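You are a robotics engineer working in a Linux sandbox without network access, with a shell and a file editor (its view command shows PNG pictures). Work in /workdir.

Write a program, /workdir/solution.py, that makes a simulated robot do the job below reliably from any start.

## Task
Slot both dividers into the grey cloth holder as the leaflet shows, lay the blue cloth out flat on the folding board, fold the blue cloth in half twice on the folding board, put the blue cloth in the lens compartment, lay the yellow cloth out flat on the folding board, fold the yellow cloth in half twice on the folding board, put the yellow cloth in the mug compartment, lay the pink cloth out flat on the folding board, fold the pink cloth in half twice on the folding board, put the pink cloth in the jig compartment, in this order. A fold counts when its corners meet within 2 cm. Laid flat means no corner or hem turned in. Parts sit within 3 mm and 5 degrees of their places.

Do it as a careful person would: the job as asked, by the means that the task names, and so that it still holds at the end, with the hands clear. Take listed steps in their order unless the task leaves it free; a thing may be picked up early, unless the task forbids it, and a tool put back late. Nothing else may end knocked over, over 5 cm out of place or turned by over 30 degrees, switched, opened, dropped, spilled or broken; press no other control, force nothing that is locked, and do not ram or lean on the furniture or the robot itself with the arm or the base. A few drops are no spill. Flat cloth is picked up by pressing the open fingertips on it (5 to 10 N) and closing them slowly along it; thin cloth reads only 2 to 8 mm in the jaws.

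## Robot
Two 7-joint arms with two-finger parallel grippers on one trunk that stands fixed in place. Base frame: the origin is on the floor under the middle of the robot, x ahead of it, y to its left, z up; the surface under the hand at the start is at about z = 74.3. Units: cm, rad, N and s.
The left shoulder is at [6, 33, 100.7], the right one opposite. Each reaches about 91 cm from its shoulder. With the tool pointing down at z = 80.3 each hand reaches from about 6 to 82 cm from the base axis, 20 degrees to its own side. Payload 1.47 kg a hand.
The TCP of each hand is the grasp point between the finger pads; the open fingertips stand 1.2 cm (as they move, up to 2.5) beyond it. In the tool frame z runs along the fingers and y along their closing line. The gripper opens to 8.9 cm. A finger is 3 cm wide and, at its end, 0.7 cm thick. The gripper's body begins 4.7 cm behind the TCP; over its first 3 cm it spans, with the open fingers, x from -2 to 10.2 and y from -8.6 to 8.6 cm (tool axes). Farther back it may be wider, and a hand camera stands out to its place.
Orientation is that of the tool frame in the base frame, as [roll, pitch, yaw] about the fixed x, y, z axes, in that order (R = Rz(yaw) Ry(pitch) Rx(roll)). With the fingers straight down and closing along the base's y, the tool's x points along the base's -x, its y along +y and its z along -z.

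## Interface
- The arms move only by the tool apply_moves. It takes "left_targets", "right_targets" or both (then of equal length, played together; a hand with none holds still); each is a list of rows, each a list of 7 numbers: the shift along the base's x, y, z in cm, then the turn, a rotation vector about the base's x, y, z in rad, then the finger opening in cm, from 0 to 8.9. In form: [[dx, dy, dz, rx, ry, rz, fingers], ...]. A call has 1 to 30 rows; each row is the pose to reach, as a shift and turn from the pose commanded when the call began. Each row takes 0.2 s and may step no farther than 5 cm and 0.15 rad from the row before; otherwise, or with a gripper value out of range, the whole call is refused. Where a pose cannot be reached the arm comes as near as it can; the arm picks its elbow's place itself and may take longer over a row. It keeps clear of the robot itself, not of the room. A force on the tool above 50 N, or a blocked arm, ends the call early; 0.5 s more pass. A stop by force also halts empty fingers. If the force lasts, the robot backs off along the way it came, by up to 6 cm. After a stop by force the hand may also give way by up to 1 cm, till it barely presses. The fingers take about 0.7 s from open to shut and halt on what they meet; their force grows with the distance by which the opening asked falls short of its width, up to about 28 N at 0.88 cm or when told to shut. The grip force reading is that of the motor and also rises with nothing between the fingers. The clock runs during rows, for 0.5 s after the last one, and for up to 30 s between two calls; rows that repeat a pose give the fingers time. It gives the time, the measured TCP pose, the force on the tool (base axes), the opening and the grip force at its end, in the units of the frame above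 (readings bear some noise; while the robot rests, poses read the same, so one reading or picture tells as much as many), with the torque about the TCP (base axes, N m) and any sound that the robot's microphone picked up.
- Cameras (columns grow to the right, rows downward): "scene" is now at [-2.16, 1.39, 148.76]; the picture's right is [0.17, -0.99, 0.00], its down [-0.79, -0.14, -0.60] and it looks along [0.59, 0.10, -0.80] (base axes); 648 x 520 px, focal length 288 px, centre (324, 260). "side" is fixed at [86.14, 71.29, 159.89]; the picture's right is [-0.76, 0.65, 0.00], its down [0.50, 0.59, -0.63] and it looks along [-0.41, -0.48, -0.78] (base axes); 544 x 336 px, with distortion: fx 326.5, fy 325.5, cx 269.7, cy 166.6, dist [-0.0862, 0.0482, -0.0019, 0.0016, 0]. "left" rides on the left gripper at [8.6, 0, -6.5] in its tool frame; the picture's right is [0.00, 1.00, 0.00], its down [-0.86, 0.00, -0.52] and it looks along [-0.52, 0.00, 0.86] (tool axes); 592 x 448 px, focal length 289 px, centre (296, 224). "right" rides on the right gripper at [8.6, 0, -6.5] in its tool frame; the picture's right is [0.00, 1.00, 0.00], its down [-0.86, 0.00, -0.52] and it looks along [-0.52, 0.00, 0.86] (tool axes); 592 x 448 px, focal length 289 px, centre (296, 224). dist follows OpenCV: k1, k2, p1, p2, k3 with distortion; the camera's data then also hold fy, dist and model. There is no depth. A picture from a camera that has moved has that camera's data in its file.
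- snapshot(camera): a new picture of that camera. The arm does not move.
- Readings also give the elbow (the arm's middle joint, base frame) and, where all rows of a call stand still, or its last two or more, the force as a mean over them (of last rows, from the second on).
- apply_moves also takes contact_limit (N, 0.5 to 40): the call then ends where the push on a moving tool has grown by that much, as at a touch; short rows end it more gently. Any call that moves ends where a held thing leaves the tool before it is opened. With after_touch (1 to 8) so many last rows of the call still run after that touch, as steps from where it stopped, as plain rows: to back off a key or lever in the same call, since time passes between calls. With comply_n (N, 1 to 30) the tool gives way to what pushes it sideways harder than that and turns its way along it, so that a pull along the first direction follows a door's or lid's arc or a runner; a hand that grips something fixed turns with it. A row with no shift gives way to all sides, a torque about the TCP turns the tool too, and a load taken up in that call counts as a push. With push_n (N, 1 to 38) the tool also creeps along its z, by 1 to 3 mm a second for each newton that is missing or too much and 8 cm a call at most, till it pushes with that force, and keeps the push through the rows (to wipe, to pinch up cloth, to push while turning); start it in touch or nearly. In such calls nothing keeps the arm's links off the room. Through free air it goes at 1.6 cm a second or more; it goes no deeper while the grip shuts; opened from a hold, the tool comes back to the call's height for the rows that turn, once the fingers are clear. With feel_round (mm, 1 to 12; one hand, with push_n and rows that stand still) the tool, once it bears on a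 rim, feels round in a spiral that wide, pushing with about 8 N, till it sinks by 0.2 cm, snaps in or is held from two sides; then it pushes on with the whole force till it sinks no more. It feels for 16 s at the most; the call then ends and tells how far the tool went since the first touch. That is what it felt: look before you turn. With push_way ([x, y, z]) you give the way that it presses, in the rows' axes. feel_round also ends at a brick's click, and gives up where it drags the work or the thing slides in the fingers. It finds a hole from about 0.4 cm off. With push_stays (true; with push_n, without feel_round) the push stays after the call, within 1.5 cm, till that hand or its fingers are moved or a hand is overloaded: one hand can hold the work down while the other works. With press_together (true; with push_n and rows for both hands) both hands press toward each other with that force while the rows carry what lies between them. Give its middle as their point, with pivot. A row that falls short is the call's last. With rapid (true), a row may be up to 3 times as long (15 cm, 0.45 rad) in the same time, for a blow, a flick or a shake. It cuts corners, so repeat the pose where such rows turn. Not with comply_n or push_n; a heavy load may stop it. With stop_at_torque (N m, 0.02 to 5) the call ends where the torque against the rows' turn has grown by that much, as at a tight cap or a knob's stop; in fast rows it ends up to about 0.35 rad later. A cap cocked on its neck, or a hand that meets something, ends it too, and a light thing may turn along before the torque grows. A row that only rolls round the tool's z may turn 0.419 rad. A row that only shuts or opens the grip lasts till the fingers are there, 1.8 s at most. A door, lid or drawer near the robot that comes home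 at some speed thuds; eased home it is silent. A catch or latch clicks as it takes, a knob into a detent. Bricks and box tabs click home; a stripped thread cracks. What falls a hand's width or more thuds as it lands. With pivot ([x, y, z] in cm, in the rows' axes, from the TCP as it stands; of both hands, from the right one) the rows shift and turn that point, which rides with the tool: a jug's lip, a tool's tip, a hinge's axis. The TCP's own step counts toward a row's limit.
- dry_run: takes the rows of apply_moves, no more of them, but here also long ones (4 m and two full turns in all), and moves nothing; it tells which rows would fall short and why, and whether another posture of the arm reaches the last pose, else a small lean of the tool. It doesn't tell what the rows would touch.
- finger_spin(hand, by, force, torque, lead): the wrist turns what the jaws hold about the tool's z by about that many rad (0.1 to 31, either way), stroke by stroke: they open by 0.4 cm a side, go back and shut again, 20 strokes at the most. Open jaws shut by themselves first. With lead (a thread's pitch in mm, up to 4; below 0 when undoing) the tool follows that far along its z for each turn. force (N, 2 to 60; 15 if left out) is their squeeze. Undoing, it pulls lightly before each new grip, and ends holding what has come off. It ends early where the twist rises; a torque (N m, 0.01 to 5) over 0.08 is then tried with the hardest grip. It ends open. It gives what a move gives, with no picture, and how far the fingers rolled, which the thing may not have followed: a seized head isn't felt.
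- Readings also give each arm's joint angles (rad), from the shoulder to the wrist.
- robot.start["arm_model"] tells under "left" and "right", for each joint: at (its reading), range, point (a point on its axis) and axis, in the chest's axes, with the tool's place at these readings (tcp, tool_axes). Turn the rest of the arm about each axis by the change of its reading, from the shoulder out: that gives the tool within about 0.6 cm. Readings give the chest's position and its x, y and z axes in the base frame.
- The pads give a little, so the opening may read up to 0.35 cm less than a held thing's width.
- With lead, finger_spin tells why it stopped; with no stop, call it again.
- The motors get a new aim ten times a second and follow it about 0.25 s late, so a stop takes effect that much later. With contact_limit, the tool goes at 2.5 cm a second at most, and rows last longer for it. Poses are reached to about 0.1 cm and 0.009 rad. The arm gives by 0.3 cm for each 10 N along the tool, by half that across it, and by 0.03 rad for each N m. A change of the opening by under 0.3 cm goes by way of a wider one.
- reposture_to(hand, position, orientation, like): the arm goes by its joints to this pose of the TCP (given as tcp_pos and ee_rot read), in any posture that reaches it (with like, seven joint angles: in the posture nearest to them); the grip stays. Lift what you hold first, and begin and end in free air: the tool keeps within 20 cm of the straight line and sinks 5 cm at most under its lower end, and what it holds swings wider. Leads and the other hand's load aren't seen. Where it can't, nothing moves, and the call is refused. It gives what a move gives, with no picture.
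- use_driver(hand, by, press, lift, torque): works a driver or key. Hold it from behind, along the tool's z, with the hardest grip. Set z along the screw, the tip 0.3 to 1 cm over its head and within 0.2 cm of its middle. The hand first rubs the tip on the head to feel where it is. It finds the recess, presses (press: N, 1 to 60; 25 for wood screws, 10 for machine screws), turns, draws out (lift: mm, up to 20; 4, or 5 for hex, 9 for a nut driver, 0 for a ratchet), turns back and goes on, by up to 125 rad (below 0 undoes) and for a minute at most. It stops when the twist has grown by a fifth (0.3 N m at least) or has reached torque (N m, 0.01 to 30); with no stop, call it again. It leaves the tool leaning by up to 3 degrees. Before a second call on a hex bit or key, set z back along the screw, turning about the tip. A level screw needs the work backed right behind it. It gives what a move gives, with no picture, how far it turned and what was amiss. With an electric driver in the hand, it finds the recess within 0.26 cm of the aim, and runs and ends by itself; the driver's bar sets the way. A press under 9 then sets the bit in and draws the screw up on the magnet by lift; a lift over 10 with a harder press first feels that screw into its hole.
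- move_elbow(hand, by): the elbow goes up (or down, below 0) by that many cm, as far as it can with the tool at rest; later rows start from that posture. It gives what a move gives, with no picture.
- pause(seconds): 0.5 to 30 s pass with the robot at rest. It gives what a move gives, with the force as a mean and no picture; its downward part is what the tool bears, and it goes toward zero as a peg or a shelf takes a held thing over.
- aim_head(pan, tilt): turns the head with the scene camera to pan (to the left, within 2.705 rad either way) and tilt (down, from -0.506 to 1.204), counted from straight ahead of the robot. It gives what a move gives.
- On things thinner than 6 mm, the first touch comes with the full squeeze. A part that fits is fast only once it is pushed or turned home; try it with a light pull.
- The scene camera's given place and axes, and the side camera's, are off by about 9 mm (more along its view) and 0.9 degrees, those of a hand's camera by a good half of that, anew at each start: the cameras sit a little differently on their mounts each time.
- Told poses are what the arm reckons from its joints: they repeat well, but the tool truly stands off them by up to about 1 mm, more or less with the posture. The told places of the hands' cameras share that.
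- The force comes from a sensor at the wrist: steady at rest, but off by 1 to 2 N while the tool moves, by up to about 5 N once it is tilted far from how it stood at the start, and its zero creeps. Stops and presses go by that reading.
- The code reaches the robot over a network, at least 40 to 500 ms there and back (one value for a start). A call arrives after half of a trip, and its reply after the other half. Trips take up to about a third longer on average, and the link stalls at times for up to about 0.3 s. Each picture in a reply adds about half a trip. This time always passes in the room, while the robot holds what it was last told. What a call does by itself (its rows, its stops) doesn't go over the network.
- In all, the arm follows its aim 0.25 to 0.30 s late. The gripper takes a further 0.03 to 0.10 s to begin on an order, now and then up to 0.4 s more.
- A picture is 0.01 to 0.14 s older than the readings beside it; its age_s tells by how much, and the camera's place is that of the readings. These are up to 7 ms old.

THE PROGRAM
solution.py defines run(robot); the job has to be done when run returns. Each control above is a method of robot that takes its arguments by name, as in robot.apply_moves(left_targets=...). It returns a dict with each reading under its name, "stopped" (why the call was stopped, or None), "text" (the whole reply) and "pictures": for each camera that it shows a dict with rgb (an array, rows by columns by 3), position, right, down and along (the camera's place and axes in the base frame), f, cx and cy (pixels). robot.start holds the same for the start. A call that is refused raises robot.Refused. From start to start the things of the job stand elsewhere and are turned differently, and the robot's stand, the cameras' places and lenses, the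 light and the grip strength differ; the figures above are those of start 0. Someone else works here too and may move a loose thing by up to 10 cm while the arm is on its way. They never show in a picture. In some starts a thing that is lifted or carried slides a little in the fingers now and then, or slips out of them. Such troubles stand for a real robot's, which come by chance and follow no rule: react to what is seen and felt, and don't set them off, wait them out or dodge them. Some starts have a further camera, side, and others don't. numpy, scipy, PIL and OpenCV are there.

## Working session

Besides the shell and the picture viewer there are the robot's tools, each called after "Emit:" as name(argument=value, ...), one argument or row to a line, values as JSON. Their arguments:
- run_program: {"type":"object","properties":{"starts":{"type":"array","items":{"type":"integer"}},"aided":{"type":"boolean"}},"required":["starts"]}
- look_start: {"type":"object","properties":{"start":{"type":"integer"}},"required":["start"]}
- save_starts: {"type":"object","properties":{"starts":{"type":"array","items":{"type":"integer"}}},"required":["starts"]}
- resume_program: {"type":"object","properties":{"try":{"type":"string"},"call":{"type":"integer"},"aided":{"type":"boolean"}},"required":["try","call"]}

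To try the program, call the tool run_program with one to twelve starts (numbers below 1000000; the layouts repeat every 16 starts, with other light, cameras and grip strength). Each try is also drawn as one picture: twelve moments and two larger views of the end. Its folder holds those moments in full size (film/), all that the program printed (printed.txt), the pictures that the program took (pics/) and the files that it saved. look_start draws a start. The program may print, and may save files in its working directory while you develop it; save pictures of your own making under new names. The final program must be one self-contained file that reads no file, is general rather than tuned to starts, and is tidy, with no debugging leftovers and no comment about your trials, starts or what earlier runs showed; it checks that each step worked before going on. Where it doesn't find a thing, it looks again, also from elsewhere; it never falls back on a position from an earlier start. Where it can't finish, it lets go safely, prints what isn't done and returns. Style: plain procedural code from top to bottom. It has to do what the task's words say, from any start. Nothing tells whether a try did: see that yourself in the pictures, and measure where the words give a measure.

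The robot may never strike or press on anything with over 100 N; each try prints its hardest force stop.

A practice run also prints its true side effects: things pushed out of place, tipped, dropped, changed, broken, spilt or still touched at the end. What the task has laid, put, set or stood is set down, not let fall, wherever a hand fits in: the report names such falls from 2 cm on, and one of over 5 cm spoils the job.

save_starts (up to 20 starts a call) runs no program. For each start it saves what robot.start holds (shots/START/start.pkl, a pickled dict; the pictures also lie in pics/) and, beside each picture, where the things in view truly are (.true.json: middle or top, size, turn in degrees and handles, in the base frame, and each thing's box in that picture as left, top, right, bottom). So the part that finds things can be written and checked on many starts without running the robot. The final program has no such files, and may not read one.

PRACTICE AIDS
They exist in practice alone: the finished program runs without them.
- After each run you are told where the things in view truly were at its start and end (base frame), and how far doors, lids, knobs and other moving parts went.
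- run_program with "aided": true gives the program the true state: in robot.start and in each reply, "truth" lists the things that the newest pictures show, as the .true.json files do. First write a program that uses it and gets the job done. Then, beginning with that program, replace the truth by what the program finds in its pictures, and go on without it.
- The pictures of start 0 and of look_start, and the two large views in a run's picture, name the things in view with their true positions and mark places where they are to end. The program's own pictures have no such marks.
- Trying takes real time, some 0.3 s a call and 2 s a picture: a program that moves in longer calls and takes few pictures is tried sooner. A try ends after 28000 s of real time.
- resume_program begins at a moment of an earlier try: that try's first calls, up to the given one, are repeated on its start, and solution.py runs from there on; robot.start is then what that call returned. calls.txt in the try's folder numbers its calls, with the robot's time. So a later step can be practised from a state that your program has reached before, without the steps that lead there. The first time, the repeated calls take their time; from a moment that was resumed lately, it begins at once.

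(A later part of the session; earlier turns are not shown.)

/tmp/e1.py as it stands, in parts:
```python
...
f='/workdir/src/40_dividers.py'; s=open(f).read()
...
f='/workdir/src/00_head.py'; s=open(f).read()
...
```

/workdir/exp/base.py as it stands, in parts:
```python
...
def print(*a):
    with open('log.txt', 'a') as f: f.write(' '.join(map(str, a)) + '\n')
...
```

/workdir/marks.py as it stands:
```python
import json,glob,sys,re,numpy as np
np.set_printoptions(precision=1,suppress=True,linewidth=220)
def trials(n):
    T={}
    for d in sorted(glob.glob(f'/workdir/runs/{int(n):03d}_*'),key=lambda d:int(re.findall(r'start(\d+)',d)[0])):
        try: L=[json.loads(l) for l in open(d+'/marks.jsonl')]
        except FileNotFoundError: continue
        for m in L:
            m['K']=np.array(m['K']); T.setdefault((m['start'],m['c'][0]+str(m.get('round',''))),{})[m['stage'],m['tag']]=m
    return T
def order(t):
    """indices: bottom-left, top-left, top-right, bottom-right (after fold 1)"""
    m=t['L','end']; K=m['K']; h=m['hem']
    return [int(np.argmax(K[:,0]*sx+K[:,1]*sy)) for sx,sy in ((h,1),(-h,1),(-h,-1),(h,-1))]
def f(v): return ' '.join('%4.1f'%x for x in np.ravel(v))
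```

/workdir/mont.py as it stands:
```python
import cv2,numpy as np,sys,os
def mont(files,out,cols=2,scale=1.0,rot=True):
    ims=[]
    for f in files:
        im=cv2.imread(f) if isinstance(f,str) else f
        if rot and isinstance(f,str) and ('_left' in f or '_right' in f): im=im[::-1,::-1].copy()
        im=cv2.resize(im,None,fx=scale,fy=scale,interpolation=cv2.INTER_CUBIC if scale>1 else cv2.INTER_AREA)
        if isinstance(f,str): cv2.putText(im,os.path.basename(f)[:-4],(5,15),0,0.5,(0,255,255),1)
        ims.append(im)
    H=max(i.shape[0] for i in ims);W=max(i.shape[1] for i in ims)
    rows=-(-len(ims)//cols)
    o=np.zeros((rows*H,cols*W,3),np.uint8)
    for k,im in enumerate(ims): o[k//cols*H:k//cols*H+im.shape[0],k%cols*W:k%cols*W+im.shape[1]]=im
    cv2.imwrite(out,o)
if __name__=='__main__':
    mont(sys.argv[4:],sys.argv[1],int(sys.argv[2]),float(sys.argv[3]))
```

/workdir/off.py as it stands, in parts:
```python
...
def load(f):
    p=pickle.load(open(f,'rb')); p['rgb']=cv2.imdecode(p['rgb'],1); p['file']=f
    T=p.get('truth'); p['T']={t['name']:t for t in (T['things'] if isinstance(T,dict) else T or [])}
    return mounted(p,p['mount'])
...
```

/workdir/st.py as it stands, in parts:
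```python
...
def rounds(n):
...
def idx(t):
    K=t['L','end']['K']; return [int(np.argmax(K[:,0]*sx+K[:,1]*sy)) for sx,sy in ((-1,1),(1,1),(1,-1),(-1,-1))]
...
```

```bash
cd /workdir && cat d10.py d11.py; python3 d10.py 51; python3 d11.py 51
```

```text
from st import *
R=[]
for n in sys.argv[1].split(','):
  for name,L,t in rounds(n):
    if ('F2','end') not in t or ('F2','held') not in t or ('L','end') not in t: continue
    i=idx(t); K=lambda tag:t['F2',tag]['K'][i]; H=lambda tag:np.array(t['F2',tag]['hands']['left'])
    V=t['F2','ready']['V']; fig=np.array(V['fig']); k1=t['F1','end']['K'][i]
    far=max(K('ready')[0,0],K('ready')[1,0]); e=K('end')
    print(n,name,'d2',V.get('d2'),V['misses'],'o %.2f'%H('pinched')[3],'c-far %.1f'%(fig[2,0]-far),'len %.1f'%(fig[2,0]-fig[1,0]),
      'tip2far %.1f'%(far-H('pinched')[0]),'held %.1f'%(H('held')[0]-far),'sum %.1f'%(26-(far-H('pinched')[0])+H('held')[0]-far),
      'slid',f((K('held')-K('ready'))[0,:2]),f((K('end')-K('ready'))[0,:2]),'K3 held',f(K('held')[3]-K('held')[0]),'out',f(K('out')[3]-K('out')[0]),'end',f(e[3]-e[0]),'K2-K3',f((e[2]-e[3])[:2]),'K1-K0',f((e[1]-e[0])[:2]))
from st import *
for n in sys.argv[1].split(','):
  for name,L,t in rounds(n):
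    if ('F1','end') not in t or ('L','end') not in t: continue
    i=idx(t); K=t['L','end']['K'][i]; e=t['F1','end']['K'][i]; V=t['F1','end']['V']; d=lambda K,a,b:np.linalg.norm((K[a]-K[b])[:2])
    sl,sr=np.array(V['seen_left']),np.array(V['seen_right'])
    print(n,name,'far %.1f near %.1f sides %.1f %.1f'%(d(K,1,2),d(K,0,3),d(K,0,1),d(K,2,3)),'seen %.1f mid %4.1f'%(np.linalg.norm(sl-sr),(sl+sr)[1]/2),'top %.1f bottom %.1f'%(d(e,1,2),d(e,0,3)),'y',f(e[:,1]),'F1 %s |%s'%(f((e[1]-e[0])[:2]),f((e[2]-e[3])[:2])),'z',f(e[:,2]), 'D %.1f'%D(t['F2','end']['K']) if ('F2','end') in t else '')
51 177b0 d2 None 0 o 0.27 c-far -0.1 len 25.8 tip2far 23.0 held -3.4 sum -0.4 slid -0.1  0.0 -0.1 -0.1 K3 held -2.8  0.3  3.8 out -0.7  0.1  1.2 end -0.7  0.2  1.1 K2-K3  0.8 -0.6 K1-K0  0.1  0.3
51 177y0 d2 None 0 o 0.27 c-far 0.1 len 25.9 tip2far 23.6 held -3.0 sum -0.6 slid  0.1  0.0  0.1 -0.1 K3 held -2.0  0.4  3.5 out -0.4  0.2  0.5 end -0.4  0.2  0.5 K2-K3 -0.3 -0.3 K1-K0  0.0  0.0
51 177p0 d2 None 0 o 0.32 c-far 0.0 len 26.3 tip2far 23.0 held -4.3 sum -1.3 slid -0.5 -0.2 -0.5 -0.2 K3 held -5.2  2.4  5.6 out -0.6  0.3  3.6 end  0.3  0.2  0.5 K2-K3 -2.2  1.5 K1-K0  0.3  0.0
51 178b0 d2 None 0 o 0.28 c-far 0.0 len 26.5 tip2far 23.1 held -4.1 sum -1.2 slid -0.1 -0.1  0.0 -0.1 K3 held -3.2  0.3  4.6 out -0.2  0.2  1.7 end -0.2  0.1  1.5 K2-K3 -0.2  0.0 K1-K0  0.4  0.0
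51 178y0 d2 None 0 o 0.28 c-far -0.1 len 26.3 tip2far 24.1 held -3.3 sum -1.4 slid  0.2  0.0  0.1 -0.1 K3 held -4.0  0.1  3.8 out -1.2 -0.3  1.1 end -1.2 -0.5  0.3 K2-K3  0.8  0.7 K1-K0  0.5 -0.4
51 179b1 d2 None 2 o 0.27 c-far -0.3 len 25.2 tip2far 23.1 held -3.3 sum -0.4 slid  0.0 -0.1 -0.1 -0.1 K3 held -2.5  1.1  4.2 out -0.6  0.7  1.4 end -0.6  0.6  1.4 K2-K3  0.4  0.0 K1-K0 -0.8  0.0
51 180b0 d2 None 0 o 0.29 c-far -0.2 len 25.3 tip2far 23.2 held -3.2 sum -0.4 slid  0.0  0.0  0.0  0.0 K3 held -2.4 -0.4  3.3 out -0.8 -0.2  1.4 end -0.8 -0.2  1.3 K2-K3  0.1 -0.7 K1-K0 -0.4 -0.4
51 181b0 d2 None 0 o 0.29 c-far -0.2 len 25.3 tip2far 23.3 held -3.4 sum -0.6 slid -0.4 -0.1 -0.4 -0.1 K3 held -2.7  0.3  3.2 out -1.0  0.4  1.2 end -0.9  0.4  0.4 K2-K3  2.4  1.1 K1-K0 -0.7  0.4
51 182b0 d2 None 0 o 0.28 c-far -0.2 len 27.1 tip2far 24.0 held -4.3 sum -2.3 slid -0.2  0.0 -0.1 -0.1 K3 held -2.4 -0.1  4.0 out  0.2 -0.1  1.4 end  0.1 -0.1  1.2 K2-K3 -0.7  0.3 K1-K0  1.2  1.2
51 183b0 d2 None 1 o 0.24 c-far 0.1 len 26.6 tip2far 22.9 held -3.8 sum -0.6 slid  0.0  0.0  0.1 -0.1 K3 held -2.0  0.0  4.3 out  0.6  0.0  1.4 end  0.6  0.0  1.4 K2-K3  0.0  0.3 K1-K0  0.7  0.7
51 183y0 d2 None 0 o 0.32 c-far -0.1 len 25.8 tip2far 23.1 held -4.3 sum -1.4 slid -0.6 -0.1 -0.6 -0.1 K3 held -2.2 -0.5  3.2 out -1.3 -0.6  1.0 end -1.0 -0.7  0.8 K2-K3  1.6  2.6 K1-K0 -0.2 -0.7
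51 183y1 d2 None 0 o 0.32 c-far -0.2 len 25.8 tip2far 23.1 held -4.5 sum -1.6 slid -0.9  0.3 -0.7  0.3 K3 held -1.7  1.1  2.9 out -1.1  0.7  0.6 end -0.9  0.5  0.5 K2-K3  1.6 -0.4 K1-K0 -0.2  0.3
51 186b0 d2 None 2 o 0.23 c-far -0.2 len 25.5 tip2far 22.5 held -3.9 sum -0.4 slid  0.0  0.0  0.0  0.0 K3 held -3.0  0.0  3.6 out -1.5  0.3  1.3 end -1.5  0.3  1.2 K2-K3  0.9 -0.4 K1-K0 -0.3 -0.2
51 189b0 d2 None 0 o 0.30 c-far -0.3 len 27.0 tip2far 23.9 held -5.1 sum -3.1 slid  0.0  0.0 -0.1  0.0 K3 held -2.7  0.3  3.0 out -0.6  0.7  1.1 end -0.5  0.7  0.9 K2-K3 -0.5  0.1 K1-K0  1.5  1.3
51 190b0 d2 None 1 o 0.24 c-far -0.1 len 26.2 tip2far 22.9 held -3.6 sum -0.5 slid  0.1  0.1  0.2 -0.1 K3 held -1.8 -0.4  3.1 out  0.5  0.0  1.0 end  0.5  0.1  0.9 K2-K3  0.3  0.7 K1-K0  0.6  0.7
51 190y1 d2 None 1 o 0.24 c-far -0.1 len 25.8 tip2far 22.0 held -4.3 sum -0.3 slid -0.2  0.0 -0.1  0.0 K3 held -3.0  1.1  4.3 out -1.1  0.9  1.7 end -0.9  0.9  1.1 K2-K3  0.9 -0.9 K1-K0 -0.3  0.0
51 190p1 d2 None 0 o 0.29 c-far 0.0 len 25.7 tip2far 23.5 held -2.9 sum -0.4 slid  0.1  0.1  0.1  0.0 K3 held -2.0 -0.1  3.5 out -0.4 -0.4  0.8 end -0.3 -0.4  0.7 K2-K3  0.3 -0.6 K1-K0  0.2 -0.6
51 191b0 d2 None 0 o 0.29 c-far -0.2 len 26.1 tip2far 23.3 held -4.0 sum -1.3 slid -0.2 -0.1 -0.2 -0.1 K3 held -2.5  0.1  3.3 out  0.2  0.0  0.5 end  0.7 -0.2  0.0 K2-K3 -4.4  1.2 K1-K0 -0.1 -0.3
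51 176b0 far 25.3 near 24.5 sides 25.2 25.4 seen 23.9 mid  1.1 top 24.2 bottom 25.0 y 13.3 14.4 -9.8 -11.4 F1 -1.5  1.1 | 1.5  1.6 z  0.2  0.4  0.6  1.2 
51 177b0 far 24.9 near 25.4 sides 25.8 25.9 seen 25.1 mid  0.1 top 25.0 bottom 26.0 y 13.1 13.3 -11.7 -12.8 F1 -0.4  0.2 | 1.0  1.1 z  0.0  0.2  0.2  0.0 D 1.0
51 177y0 far 25.5 near 24.8 sides 25.0 25.4 seen 25.5 mid -0.3 top 25.1 bottom 26.1 y 12.4 12.2 -12.9 -13.7 F1  0.0 -0.2 | 0.4  0.8 z  0.0  0.2  0.1  0.1 D 0.7
51 177p0 far 25.3 near 26.0 sides 25.5 25.7 seen 25.7 mid -0.6 top 25.0 bottom 26.2 y 12.4 12.8 -12.2 -13.8 F1 -0.1  0.4 |-0.2  1.6 z  0.0  0.2  0.2  0.0 D 2.8
51 178b0 far 25.5 near 24.4 sides 25.2 25.2 seen 25.1 mid -2.2 top 25.3 bottom 26.1 y 11.3 11.8 -13.5 -14.8 F1  0.2  0.5 | 0.1  1.3 z  0.1  0.3  0.5  0.1 D 0.8
51 178y0 far 25.6 near 25.6 sides 25.0 24.7 seen 25.4 mid -0.0 top 24.9 bottom 26.1 y 13.3 13.6 -11.3 -12.8 F1  0.5  0.3 | 0.3  1.5 z  0.2  0.5  0.2  0.2 D 1.7
51 179b0 far 25.2 near 24.7 sides 26.0 25.0 seen 24.7 mid -0.2 top 25.5 bottom 25.7 y 12.3 13.1 -12.3 -13.1 F1 -1.4  0.8 | 0.2  0.8 z  0.1  0.2  0.6  0.7 
51 179b1 far 25.6 near 25.1 sides 25.4 24.5 seen 25.2 mid  1.8 top 23.9 bottom 25.6 y 13.9 13.1 -10.7 -11.6 F1 -0.1 -0.8 | 0.0  0.9 z  0.1  0.3  0.8  0.1 D 0.8
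51 180b0 far 25.3 near 25.4 sides 25.6 25.7 seen 25.0 mid -0.5 top 24.4 bottom 25.8 y 12.4 12.0 -12.4 -13.4 F1  0.5 -0.4 | 0.5  1.0 z  0.1  0.3  0.3  0.1 D 1.1
51 181b0 far 25.2 near 24.7 sides 25.9 25.5 seen 24.8 mid  1.3 top 24.2 bottom 25.5 y 14.0 13.6 -10.6 -11.4 F1 -0.6 -0.4 | 0.3  0.8 z  0.1  0.3  0.3  0.8 D 2.6
51 182b0 far 25.2 near 25.2 sides 25.0 25.6 seen 25.5 mid -1.6 top 25.5 bottom 26.1 y 11.6 12.9 -12.6 -14.5 F1 -1.2  1.3 | 0.0  1.9 z  0.1  0.3  0.4  0.1 D 2.1
51 183b0 far 24.5 near 24.8 sides 25.3 25.5 seen 25.5 mid -1.3 top 25.4 bottom 26.1 y 12.7 13.4 -12.0 -13.4 F1 -0.6  0.7 |-0.1  1.4 z  0.1  0.8  0.3  0.1 D 1.0
51 183y0 far 25.8 near 25.3 sides 25.3 24.8 seen 25.4 mid -0.9 top 25.5 bottom 26.0 y 11.9 12.1 -13.4 -14.0 F1  0.6  0.2 |-1.0  0.6 z  0.1  0.2  0.7  0.1 D 3.1
51 183y1 far 25.2 near 25.3 sides 25.6 24.8 seen 24.4 mid  0.2 top 24.7 bottom 25.1 y 12.1 12.5 -12.2 -12.8 F1 -0.3  0.4 | 1.8  0.6 z  0.1  0.3  0.2  1.2 D 1.6
51 186b0 far 25.2 near 25.0 sides 25.4 25.2 seen 25.2 mid -1.2 top 24.6 bottom 25.8 y 11.4 11.6 -13.0 -14.3 F1 -0.1  0.2 | 0.8  1.3 z  0.1  0.4  0.4  0.1 D 1.5
51 186y0 far 25.2 near 25.0 sides 24.7 25.5 seen 25.1 mid  0.5 top 25.2 bottom 25.7 y 13.6 13.5 -11.6 -11.8 F1 -2.1 -0.1 | 0.4  0.2 z  0.1  0.5  0.2  0.1 
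51 186y1 far 25.6 near 25.4 sides 25.2 24.4 seen 26.0 mid  1.1 top 24.1 bottom 24.5 y 13.9 13.0 -10.8 -9.7 F1 -0.9 -0.9 | 2.0 -1.1 z  0.1  0.4  0.8  0.1 
51 186y2 far 25.3 near 25.3 sides 24.9 25.2 seen 23.7 mid -2.2 top 25.4 bottom 26.0 y 11.6 11.4 -14.0 -14.2 F1  0.8 -0.2 |-1.3  0.2 z  0.7  0.6  0.6  0.1 
51 189b0 far 25.2 near 25.0 sides 24.4 25.7 seen 25.2 mid -1.2 top 25.6 bottom 26.0 y 11.9 13.3 -12.2 -14.1 F1 -1.3  1.4 | 0.4  1.9 z  0.6  0.0  0.2  0.0 D 2.5
51 189b1 far 25.2 near 24.8 sides 24.5 25.4 seen 24.4 mid  0.0 top 24.8 bottom 24.7 y 12.3 13.2 -11.6 -12.2 F1 -1.3  0.9 | 1.9  0.6 z  0.5  0.6  0.0  1.0 
51 190b0 far 25.4 near 25.5 sides 24.9 24.3 seen 24.7 mid -1.2 top 25.7 bottom 25.9 y 12.4 13.2 -12.4 -13.4 F1 -0.6  0.8 |-0.3  1.0 z  0.8  0.6  0.4  0.1 D 1.1
51 190y0 far 24.7 near 25.7 sides 25.5 24.8 seen 25.0 mid -0.1 top 25.4 bottom 26.1 y 12.7 14.2 -11.2 -13.4 F1 -0.9  1.5 | 0.6  2.2 z  0.1  0.1  0.2  0.1 
51 190y1 far 25.5 near 25.4 sides 25.4 25.7 seen 24.8 mid  0.1 top 25.2 bottom 25.8 y 13.2 13.3 -11.9 -12.6 F1 -0.3  0.1 | 1.0  0.7 z  0.1  0.3  0.2  0.1 D 1.3
51 190p1 far 25.6 near 24.9 sides 25.9 25.4 seen 25.1 mid -0.6 top 25.6 bottom 26.1 y 12.7 12.7 -12.9 -13.4 F1  0.6  0.0 | 0.2  0.5 z  0.1  0.3  0.4  0.1 D 1.0
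51 191b0 far 25.3 near 25.5 sides 25.5 25.6 seen 25.5 mid  0.1 top 25.5 bottom 26.1 y 13.3 13.6 -11.9 -12.8 F1  0.0  0.2 |-0.1  0.8 z  0.1  0.3  0.3  0.2 D 4.6
51 191y0 far 25.1 near 24.3 sides 25.0 25.7 seen 24.5 mid  2.1 top 25.0 bottom 25.7 y 14.9 16.1 -8.8 -10.8 F1 -0.8  1.2 | 1.4  2.0 z  0.1  0.5  0.4  0.1 
```

```bash
cd /workdir && python3 t13.py 51 F2,S
```

```text
4.7/0.1 4.6/0.1 3.1/3.9 2.8/0.1 2.6/2.5 2.5/2.1 2.2/2.2 2.1/1.7 1.7/1.7 1.6/1.4 1.6/1.5 1.5/1.5 1.5/1.5 1.5/1.4 1.3/1.2 1.2/1.1 1.1/0.6 1.1/0.9 1.1/0.8 1.0/0.7 1.0/1.0 1.0/0.1 1.0/1.1 0.8/0.6 0.8/0.8 0.8/0.3 0.8/0.5 0.8/0.3 0.7/0.4 0.6/0.5
top err [4.03 0.7  0.3  0.27 0.22 0.19 0.15 0.14 0.14 0.13 0.12 0.12]
```

View /workdir/view/a.png

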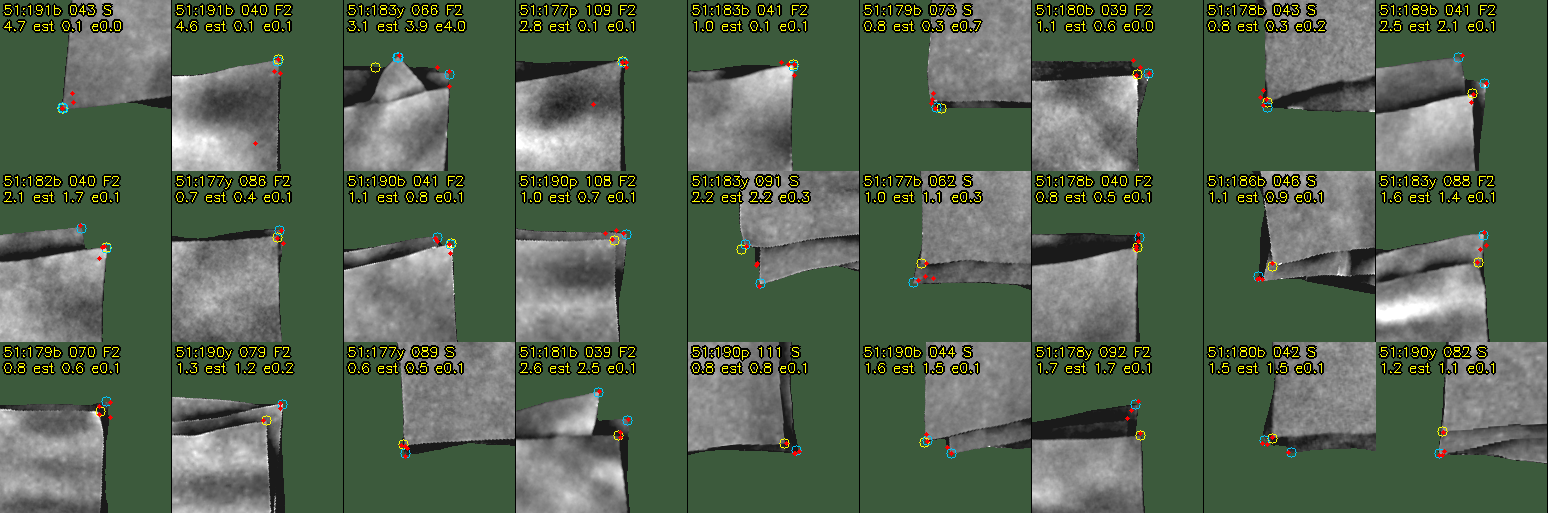

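```bash
cd /workdir && cat st.py | head -40; cat > d15.py <<'E'
from st import *
# d15.py N names : K2,K3 through F2 relative to the left hand
for n in sys.argv[1].split(','):
  for name,L,t in rounds(n):
    if len(sys.argv)>2 and name not in sys.argv[2].split(','): continue
    if ('F2','end') not in t or ('L','end') not in t: continue
    i=idx(t); print(n,name,'F1 K2-K3',f(t['F1','end']['K'][i][2]-t['F1','end']['K'][i][3]))
    for tag in ('ready','pinched','apex','held','out','end'):
        if ('F2',tag) not in t: continue
        m=t['F2',tag]; K=m['K'][i]; H=np.array(m['hands']['left'])
        print('   %-8s'%tag,'K2',f(K[2]),' K3',f(K[3]),' K2-K3',f(K[2]-K[3]),' K0',f(K[0][:2]),' hand',f(H[:3]),H[3])
E
python3 d15.py 51 177p0,181b0,183y0,183y1,191b0,177y0,190p1; python3 - <<'E'
import pickle,glob
from off import *
p=load('runs/051_start191/p043.pkl'); print(p['T']['blue cloth'])
p=load('runs/051_start190/p044.pkl'); print(p['T']['blue cloth'])
E
```

```text
from marks import *
D=lambda K,n=2:np.linalg.norm((K[:,None]-K[None])[...,:n],axis=2).max()
def rounds(n):
    for d in sorted(glob.glob(f'/workdir/runs/{int(n):03d}_*'),key=lambda d:int(d.split('start')[-1])):
        try: A=[json.loads(l) for l in open(d+'/marks.jsonl')]
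        except FileNotFoundError: continue
        for m in A: m['K']=np.array(m['K'])
        for c in ('blue','yellow','pink'):
            for r in range(20):
                L=[m for m in A if m['c']==c and m['round']==r]
                if L: yield '%3d%s%d'%(L[0]['start'],c[0],r),L,{(m['stage'],m['tag']):m for m in L}
def idx(t):
    K=t['L','end']['K']; return [int(np.argmax(K[:,0]*sx+K[:,1]*sy)) for sx,sy in ((-1,1),(1,1),(1,-1),(-1,-1))]
if __name__=='__main__':
  for name,L,t in rounds(sys.argv[1]):
    acts=''.join(m['tag'][0]+('%d'%min(99,100*m['open']) if len(sys.argv)>2 else '') for m in L if m['stage']=='L' and re.match('fetch|pull$|turn|spread|unfold|comb|over',m['tag']))
    s=name+' %-6s'%acts
    if ('L','end') in t: s+=' %.2f'%t['L','end']['open']; i=idx(t)
    if ('F1','end') in t:
        K=t['F1','end']['K'][i]; s+=' F1 %s |%s z%.1f'%(f((K[1]-K[0])[:2]),f((K[2]-K[3])[:2]),K[:,2].max())
    elif ('F1','servo') in t: V=t['F1','servo']['V']; s+=' abort %s %s'%(f(V['seen_left']),f(V['seen_right']))
    if ('F2','end') in t:
        K=t['F2','end']['K'][i]; s+=' F2 %s z%.1f D %.1f'%(f((K[3]-K[0])[:2]),K[:,2].max(),D(K))
    if ('S','end') in t: K=t['S','end']['K']; s+=' S %.1f (%.1f)'%(D(K),D(K,3))
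    print(s,'@%d'%L[-1]['t'],*[L[-1]['V'].get(k) for k in sys.argv[3:]])
51 177y0 F1 K2-K3  0.4  0.8  0.0
   ready    K2 -19.7  1.8 -0.3  K3 -20.6  2.2 -0.5  K2-K3  0.9 -0.4  0.2  K0  5.2  1.9  hand -12.1 11.1 31.1 8.87
   pinched  K2 -19.9  1.8  1.1  K3 -20.3  2.3  1.7  K2-K3  0.4 -0.5 -0.6  K0  5.2  1.9  hand -18.4  7.6  0.6 0.27
   apex     K2 -8.6  1.7 10.8  K3 -8.5  2.2 11.5  K2-K3 -0.1 -0.5 -0.7  K0  5.2  1.9  hand -8.0  7.5  9.6 0.27
   held     K2  3.6  1.9  2.6  K3  3.3  2.3  3.5  K2-K3  0.3 -0.4 -0.9  K0  5.3  1.9  hand  2.1  7.6  1.7 0.27
   out      K2  4.6  1.7  0.5  K3  4.9  2.1  0.5  K2-K3 -0.3 -0.4  0.0  K0  5.3  1.9  hand  4.6  7.6  7.0 2.45
   end      K2  4.6  1.7  0.5  K3  4.9  2.0  0.5  K2-K3 -0.3 -0.3  0.0  K0  5.3  1.8  hand -6.1 11.0 19.5 8.87
51 177p0 F1 K2-K3 -0.2  1.6  0.2
   ready    K2 -19.8  1.7 -0.2  K3 -21.2  1.6 -1.4  K2-K3  1.4  0.1  1.2  K0  4.5  1.7  hand -12.1 11.0 31.1 8.84
   pinched  K2 -19.2  3.6  0.0  K3 -21.5  2.4  1.3  K2-K3  2.3  1.2 -1.3  K0  3.9  1.5  hand -18.1  7.3  0.6 0.32
   apex     K2 -10.3  4.0  9.1  K3 -11.3  2.7 11.8  K2-K3  1.0  1.3 -2.7  K0  3.9  1.5  hand -8.5  7.5  9.6 0.32
   held     K2 -0.2  4.4  3.2  K3 -1.2  3.9  5.6  K2-K3  1.0  0.5 -2.4  K0  4.0  1.5  hand  0.6  7.5  1.7 0.32
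   out      K2  2.1  3.6  2.8  K3  3.4  1.8  3.6  K2-K3 -1.3  1.8 -0.8  K0  4.0  1.5  hand  3.0  7.5  7.0 2.36
   end      K2  2.1  3.2  1.1  K3  4.3  1.7  0.5  K2-K3 -2.2  1.5  0.6  K0  4.0  1.5  hand -5.7 11.1 19.6 8.87
51 181b0 F1 K2-K3  0.3  0.8 -0.5
   ready    K2 -19.4 -2.1  0.0  K3 -20.2 -1.9  0.3  K2-K3  0.8 -0.2 -0.3  K0  5.2 -1.3  hand -3.0 35.9 30.0 8.88
   pinched  K2 -18.3 -1.8  3.3  K3 -20.0 -1.7  1.1  K2-K3  1.7 -0.1  2.2  K0  5.0 -1.4  hand -18.1  3.7  0.7 0.29
   apex     K2 -6.3 -1.1 12.1  K3 -8.8 -1.5 10.9  K2-K3  2.5  0.4  1.2  K0  4.8 -1.4  hand -7.8  4.0  9.6 0.29
   held     K2  3.8 -1.1  3.0  K3  2.1 -1.1  3.3  K2-K3  1.7  0.0 -0.3  K0  4.8 -1.4  hand  1.8  4.5  1.7 0.29
   out      K2  5.5 -0.1  2.0  K3  3.8 -1.0  1.3  K2-K3  1.7  0.9  0.7  K0  4.8 -1.4  hand  4.2  4.5  7.0 2.4
   end      K2  6.3  0.1  1.0  K3  3.9 -1.0  0.5  K2-K3  2.4  1.1  0.5  K0  4.8 -1.4  hand -5.8  7.5 19.5 8.83
51 183y0 F1 K2-K3 -1.0  0.6  0.5
   ready    K2 -20.2  2.5  0.1  K3 -20.9  1.8 -0.5  K2-K3  0.7  0.7  0.6  K0  4.9  2.3  hand -3.0 36.0 30.0 8.88
   pinched  K2 -18.7  2.4  1.8  K3 -20.7  2.3  1.6  K2-K3  2.0  0.1  0.2  K0  4.3  2.2  hand -18.1  7.6  0.7 0.32
   apex     K2 -7.5  2.4 11.2  K3 -8.1  1.8 11.8  K2-K3  0.6  0.6 -0.6  K0  4.3  2.2  hand -8.2  7.5  9.6 0.32
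   held     K2  2.3  2.6  3.1  K3  2.1  1.7  3.4  K2-K3  0.2  0.9 -0.2  K0  4.3  2.2  hand  0.7  7.3  1.7 0.32
   out      K2  4.4  3.3  2.2  K3  3.0  1.6  1.1  K2-K3  1.4  1.7  1.1  K0  4.3  2.2  hand  3.3  7.4  7.1 2.35
   end      K2  4.9  4.1  1.2  K3  3.3  1.5  0.9  K2-K3  1.6  2.6  0.3  K0  4.3  2.2  hand -5.6 11.1 19.6 8.83
51 183y1 F1 K2-K3  1.8  0.6 -1.0
   ready    K2 -19.6  1.3 -0.3  K3 -20.9  3.1  0.2  K2-K3  1.3 -1.8 -0.6  K0  4.5  1.6  hand -3.0 36.0 30.0 8.88
   pinched  K2 -19.5  1.7  3.4  K3 -19.5  2.9  2.1  K2-K3  0.0 -1.2  1.2  K0  3.6  1.9  hand -18.3  7.3  0.7 0.32
   apex     K2 -7.9  1.7 12.6  K3 -8.1  2.9 11.6  K2-K3  0.2 -1.2  1.0  K0  3.6  1.9  hand -8.4  7.3  9.5 0.27
   held     K2  2.7  1.8  3.9  K3  1.9  3.0  3.0  K2-K3  0.8 -1.2  0.8  K0  3.6  1.9  hand  0.2  7.2  1.7 0.27
   out      K2  4.5  2.0  0.3  K3  2.7  2.7  0.8  K2-K3  1.8 -0.7 -0.4  K0  3.8  2.0  hand  2.8  7.2  7.1 2.4
   end      K2  4.5  2.0  0.3  K3  2.9  2.4  0.7  K2-K3  1.6 -0.4 -0.3  K0  3.8  1.9  hand -5.7 11.1 19.5 8.88
51 190p1 F1 K2-K3  0.2  0.5  0.3
   ready    K2 -19.9 -6.6 -0.1  K3 -20.3 -6.3 -0.7  K2-K3  0.4 -0.3  0.6  K0  5.5 -6.2  hand -11.8  2.5 31.1 8.88
   pinched  K2 -19.6 -6.7  1.7  K3 -20.0 -6.0  1.7  K2-K3  0.4 -0.7  0.0  K0  5.4 -6.2  hand -18.0 -1.1  0.6 0.29
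   apex     K2 -8.1 -6.8 11.4  K3 -8.4 -6.1 11.6  K2-K3  0.3 -0.7 -0.2  K0  5.4 -6.2  hand -7.6 -1.1  9.6 0.29
   held     K2  4.5 -6.7  3.2  K3  3.6 -6.2  3.6  K2-K3  0.9 -0.5 -0.4  K0  5.6 -6.1  hand  2.6 -1.1  1.7 0.29
   out      K2  5.5 -7.2  0.3  K3  5.2 -6.5  0.9  K2-K3  0.3 -0.7 -0.6  K0  5.6 -6.1  hand  5.1 -1.1  7.1 2.4
   end      K2  5.6 -7.2  0.3  K3  5.3 -6.6  0.8  K2-K3  0.3 -0.6 -0.5  K0  5.6 -6.2  hand -5.6  2.4 19.5 8.88
51 191b0 F1 K2-K3 -0.1  0.8  0.1
   ready    K2 -20.5 -2.1 -0.5  K3 -21.1 -2.1 -1.2  K2-K3  0.6  0.0  0.7  K0  4.8 -1.9  hand -12.1  7.2 31.2 8.84
   pinched  K2 -20.0 -1.9  0.4  K3 -21.1 -1.9  1.3  K2-K3  1.1  0.0 -0.9  K0  4.5 -1.9  hand -18.4  3.7  0.6 0.29
   apex     K2 -10.9 -1.1  9.9  K3 -11.4 -0.9 11.8  K2-K3  0.5 -0.1 -1.9  K0  4.6 -1.9  hand -8.4  3.9  9.6 0.29
   held     K2  0.3 -1.8  1.9  K3  2.1 -1.9  3.4  K2-K3 -1.8  0.1 -1.5  K0  4.6 -1.9  hand  0.9  4.0  1.7 0.29
   out      K2  1.6 -1.8  1.7  K3  4.8 -1.9  0.6  K2-K3 -3.2  0.1  1.1  K0  4.6 -1.9  hand  3.4  4.1  7.0 2.41
   end      K2  0.9 -0.9  1.1  K3  5.3 -2.1  0.1  K2-K3 -4.4  1.2  1.0  K0  4.6 -1.9  hand -5.9  7.1 19.5 8.87
{'name': 'blue cloth', 'centre': [48.1, -25.3, 75.0], 'corners': [[41.3, -31.6, 74.5], [54.2, -32.0, 75.2], [54.6, -19.4, 75.7], [42.1, -18.6, 74.6]], 'top_z': 76.4, 'own_corners': [[42.1, -18.6, 74.6], [46.4, -20.4, 75.5], [42.9, -19.1, 74.7], [42.4, -19.2, 74.5]], 'lies_open': 0.27}
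{'name': 'blue cloth', 'centre': [43.7, -20.7, 74.9], 'corners': [[37.6, -14.5, 75.8], [36.7, -26.7, 74.6], [49.9, -26.9, 75.9], [50.2, -14.2, 75.2]], 'top_z': 77.2, 'own_corners': [[37.6, -14.5, 75.8], [37.0, -15.8, 75.1], [37.3, -15.6, 75.0], [38.0, -14.5, 75.1]], 'lies_open': 0.27}
```

```bash
cd /workdir && python3 lc.py 51:180y:0:20,51:181b:8:7,51:182b:17:9 9 5.0
```

```text
36
```

View /workdir/view/a.png

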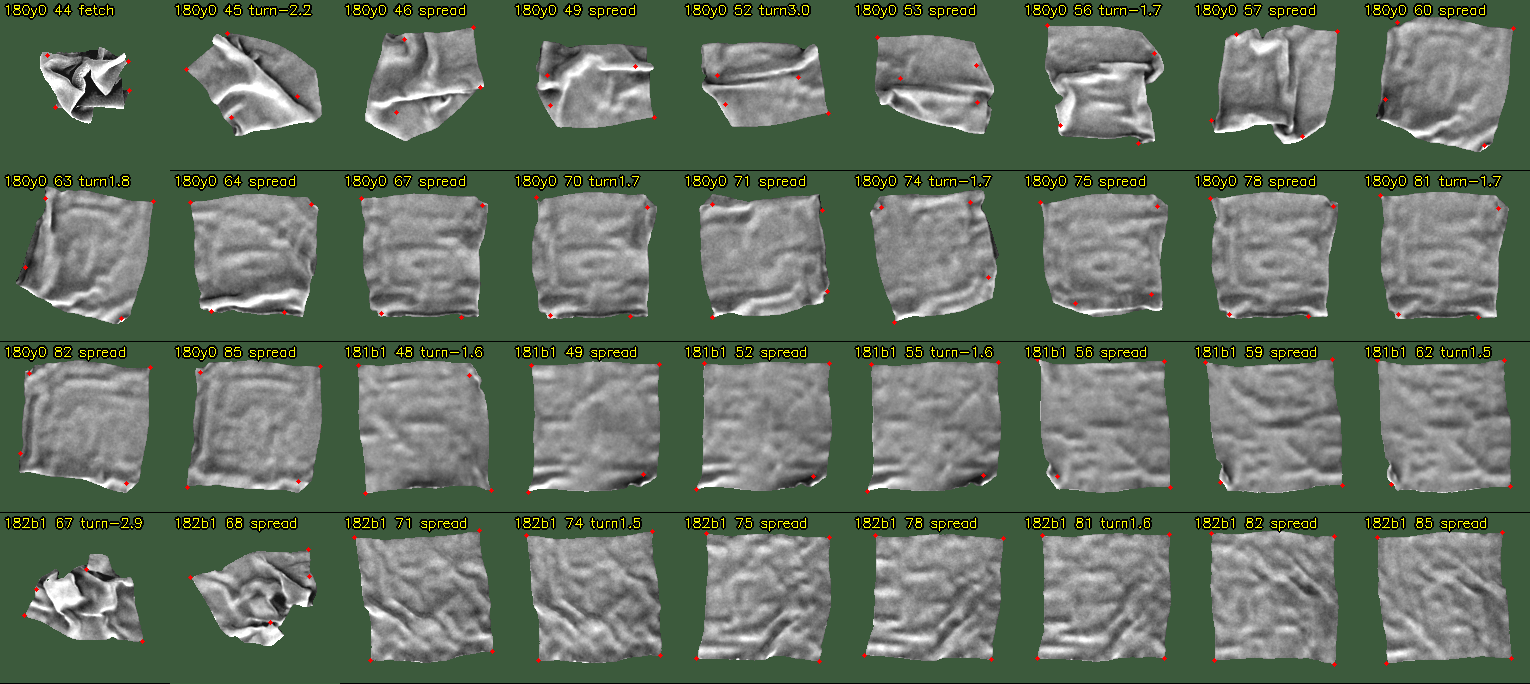

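```bash
cd /workdir && python3 lc.py 51:176b:0:13,51:191y:1:11,51:186y:0:8,51:178y:1:4,51:178y:10:9 9 5.0
```

```text
45
```

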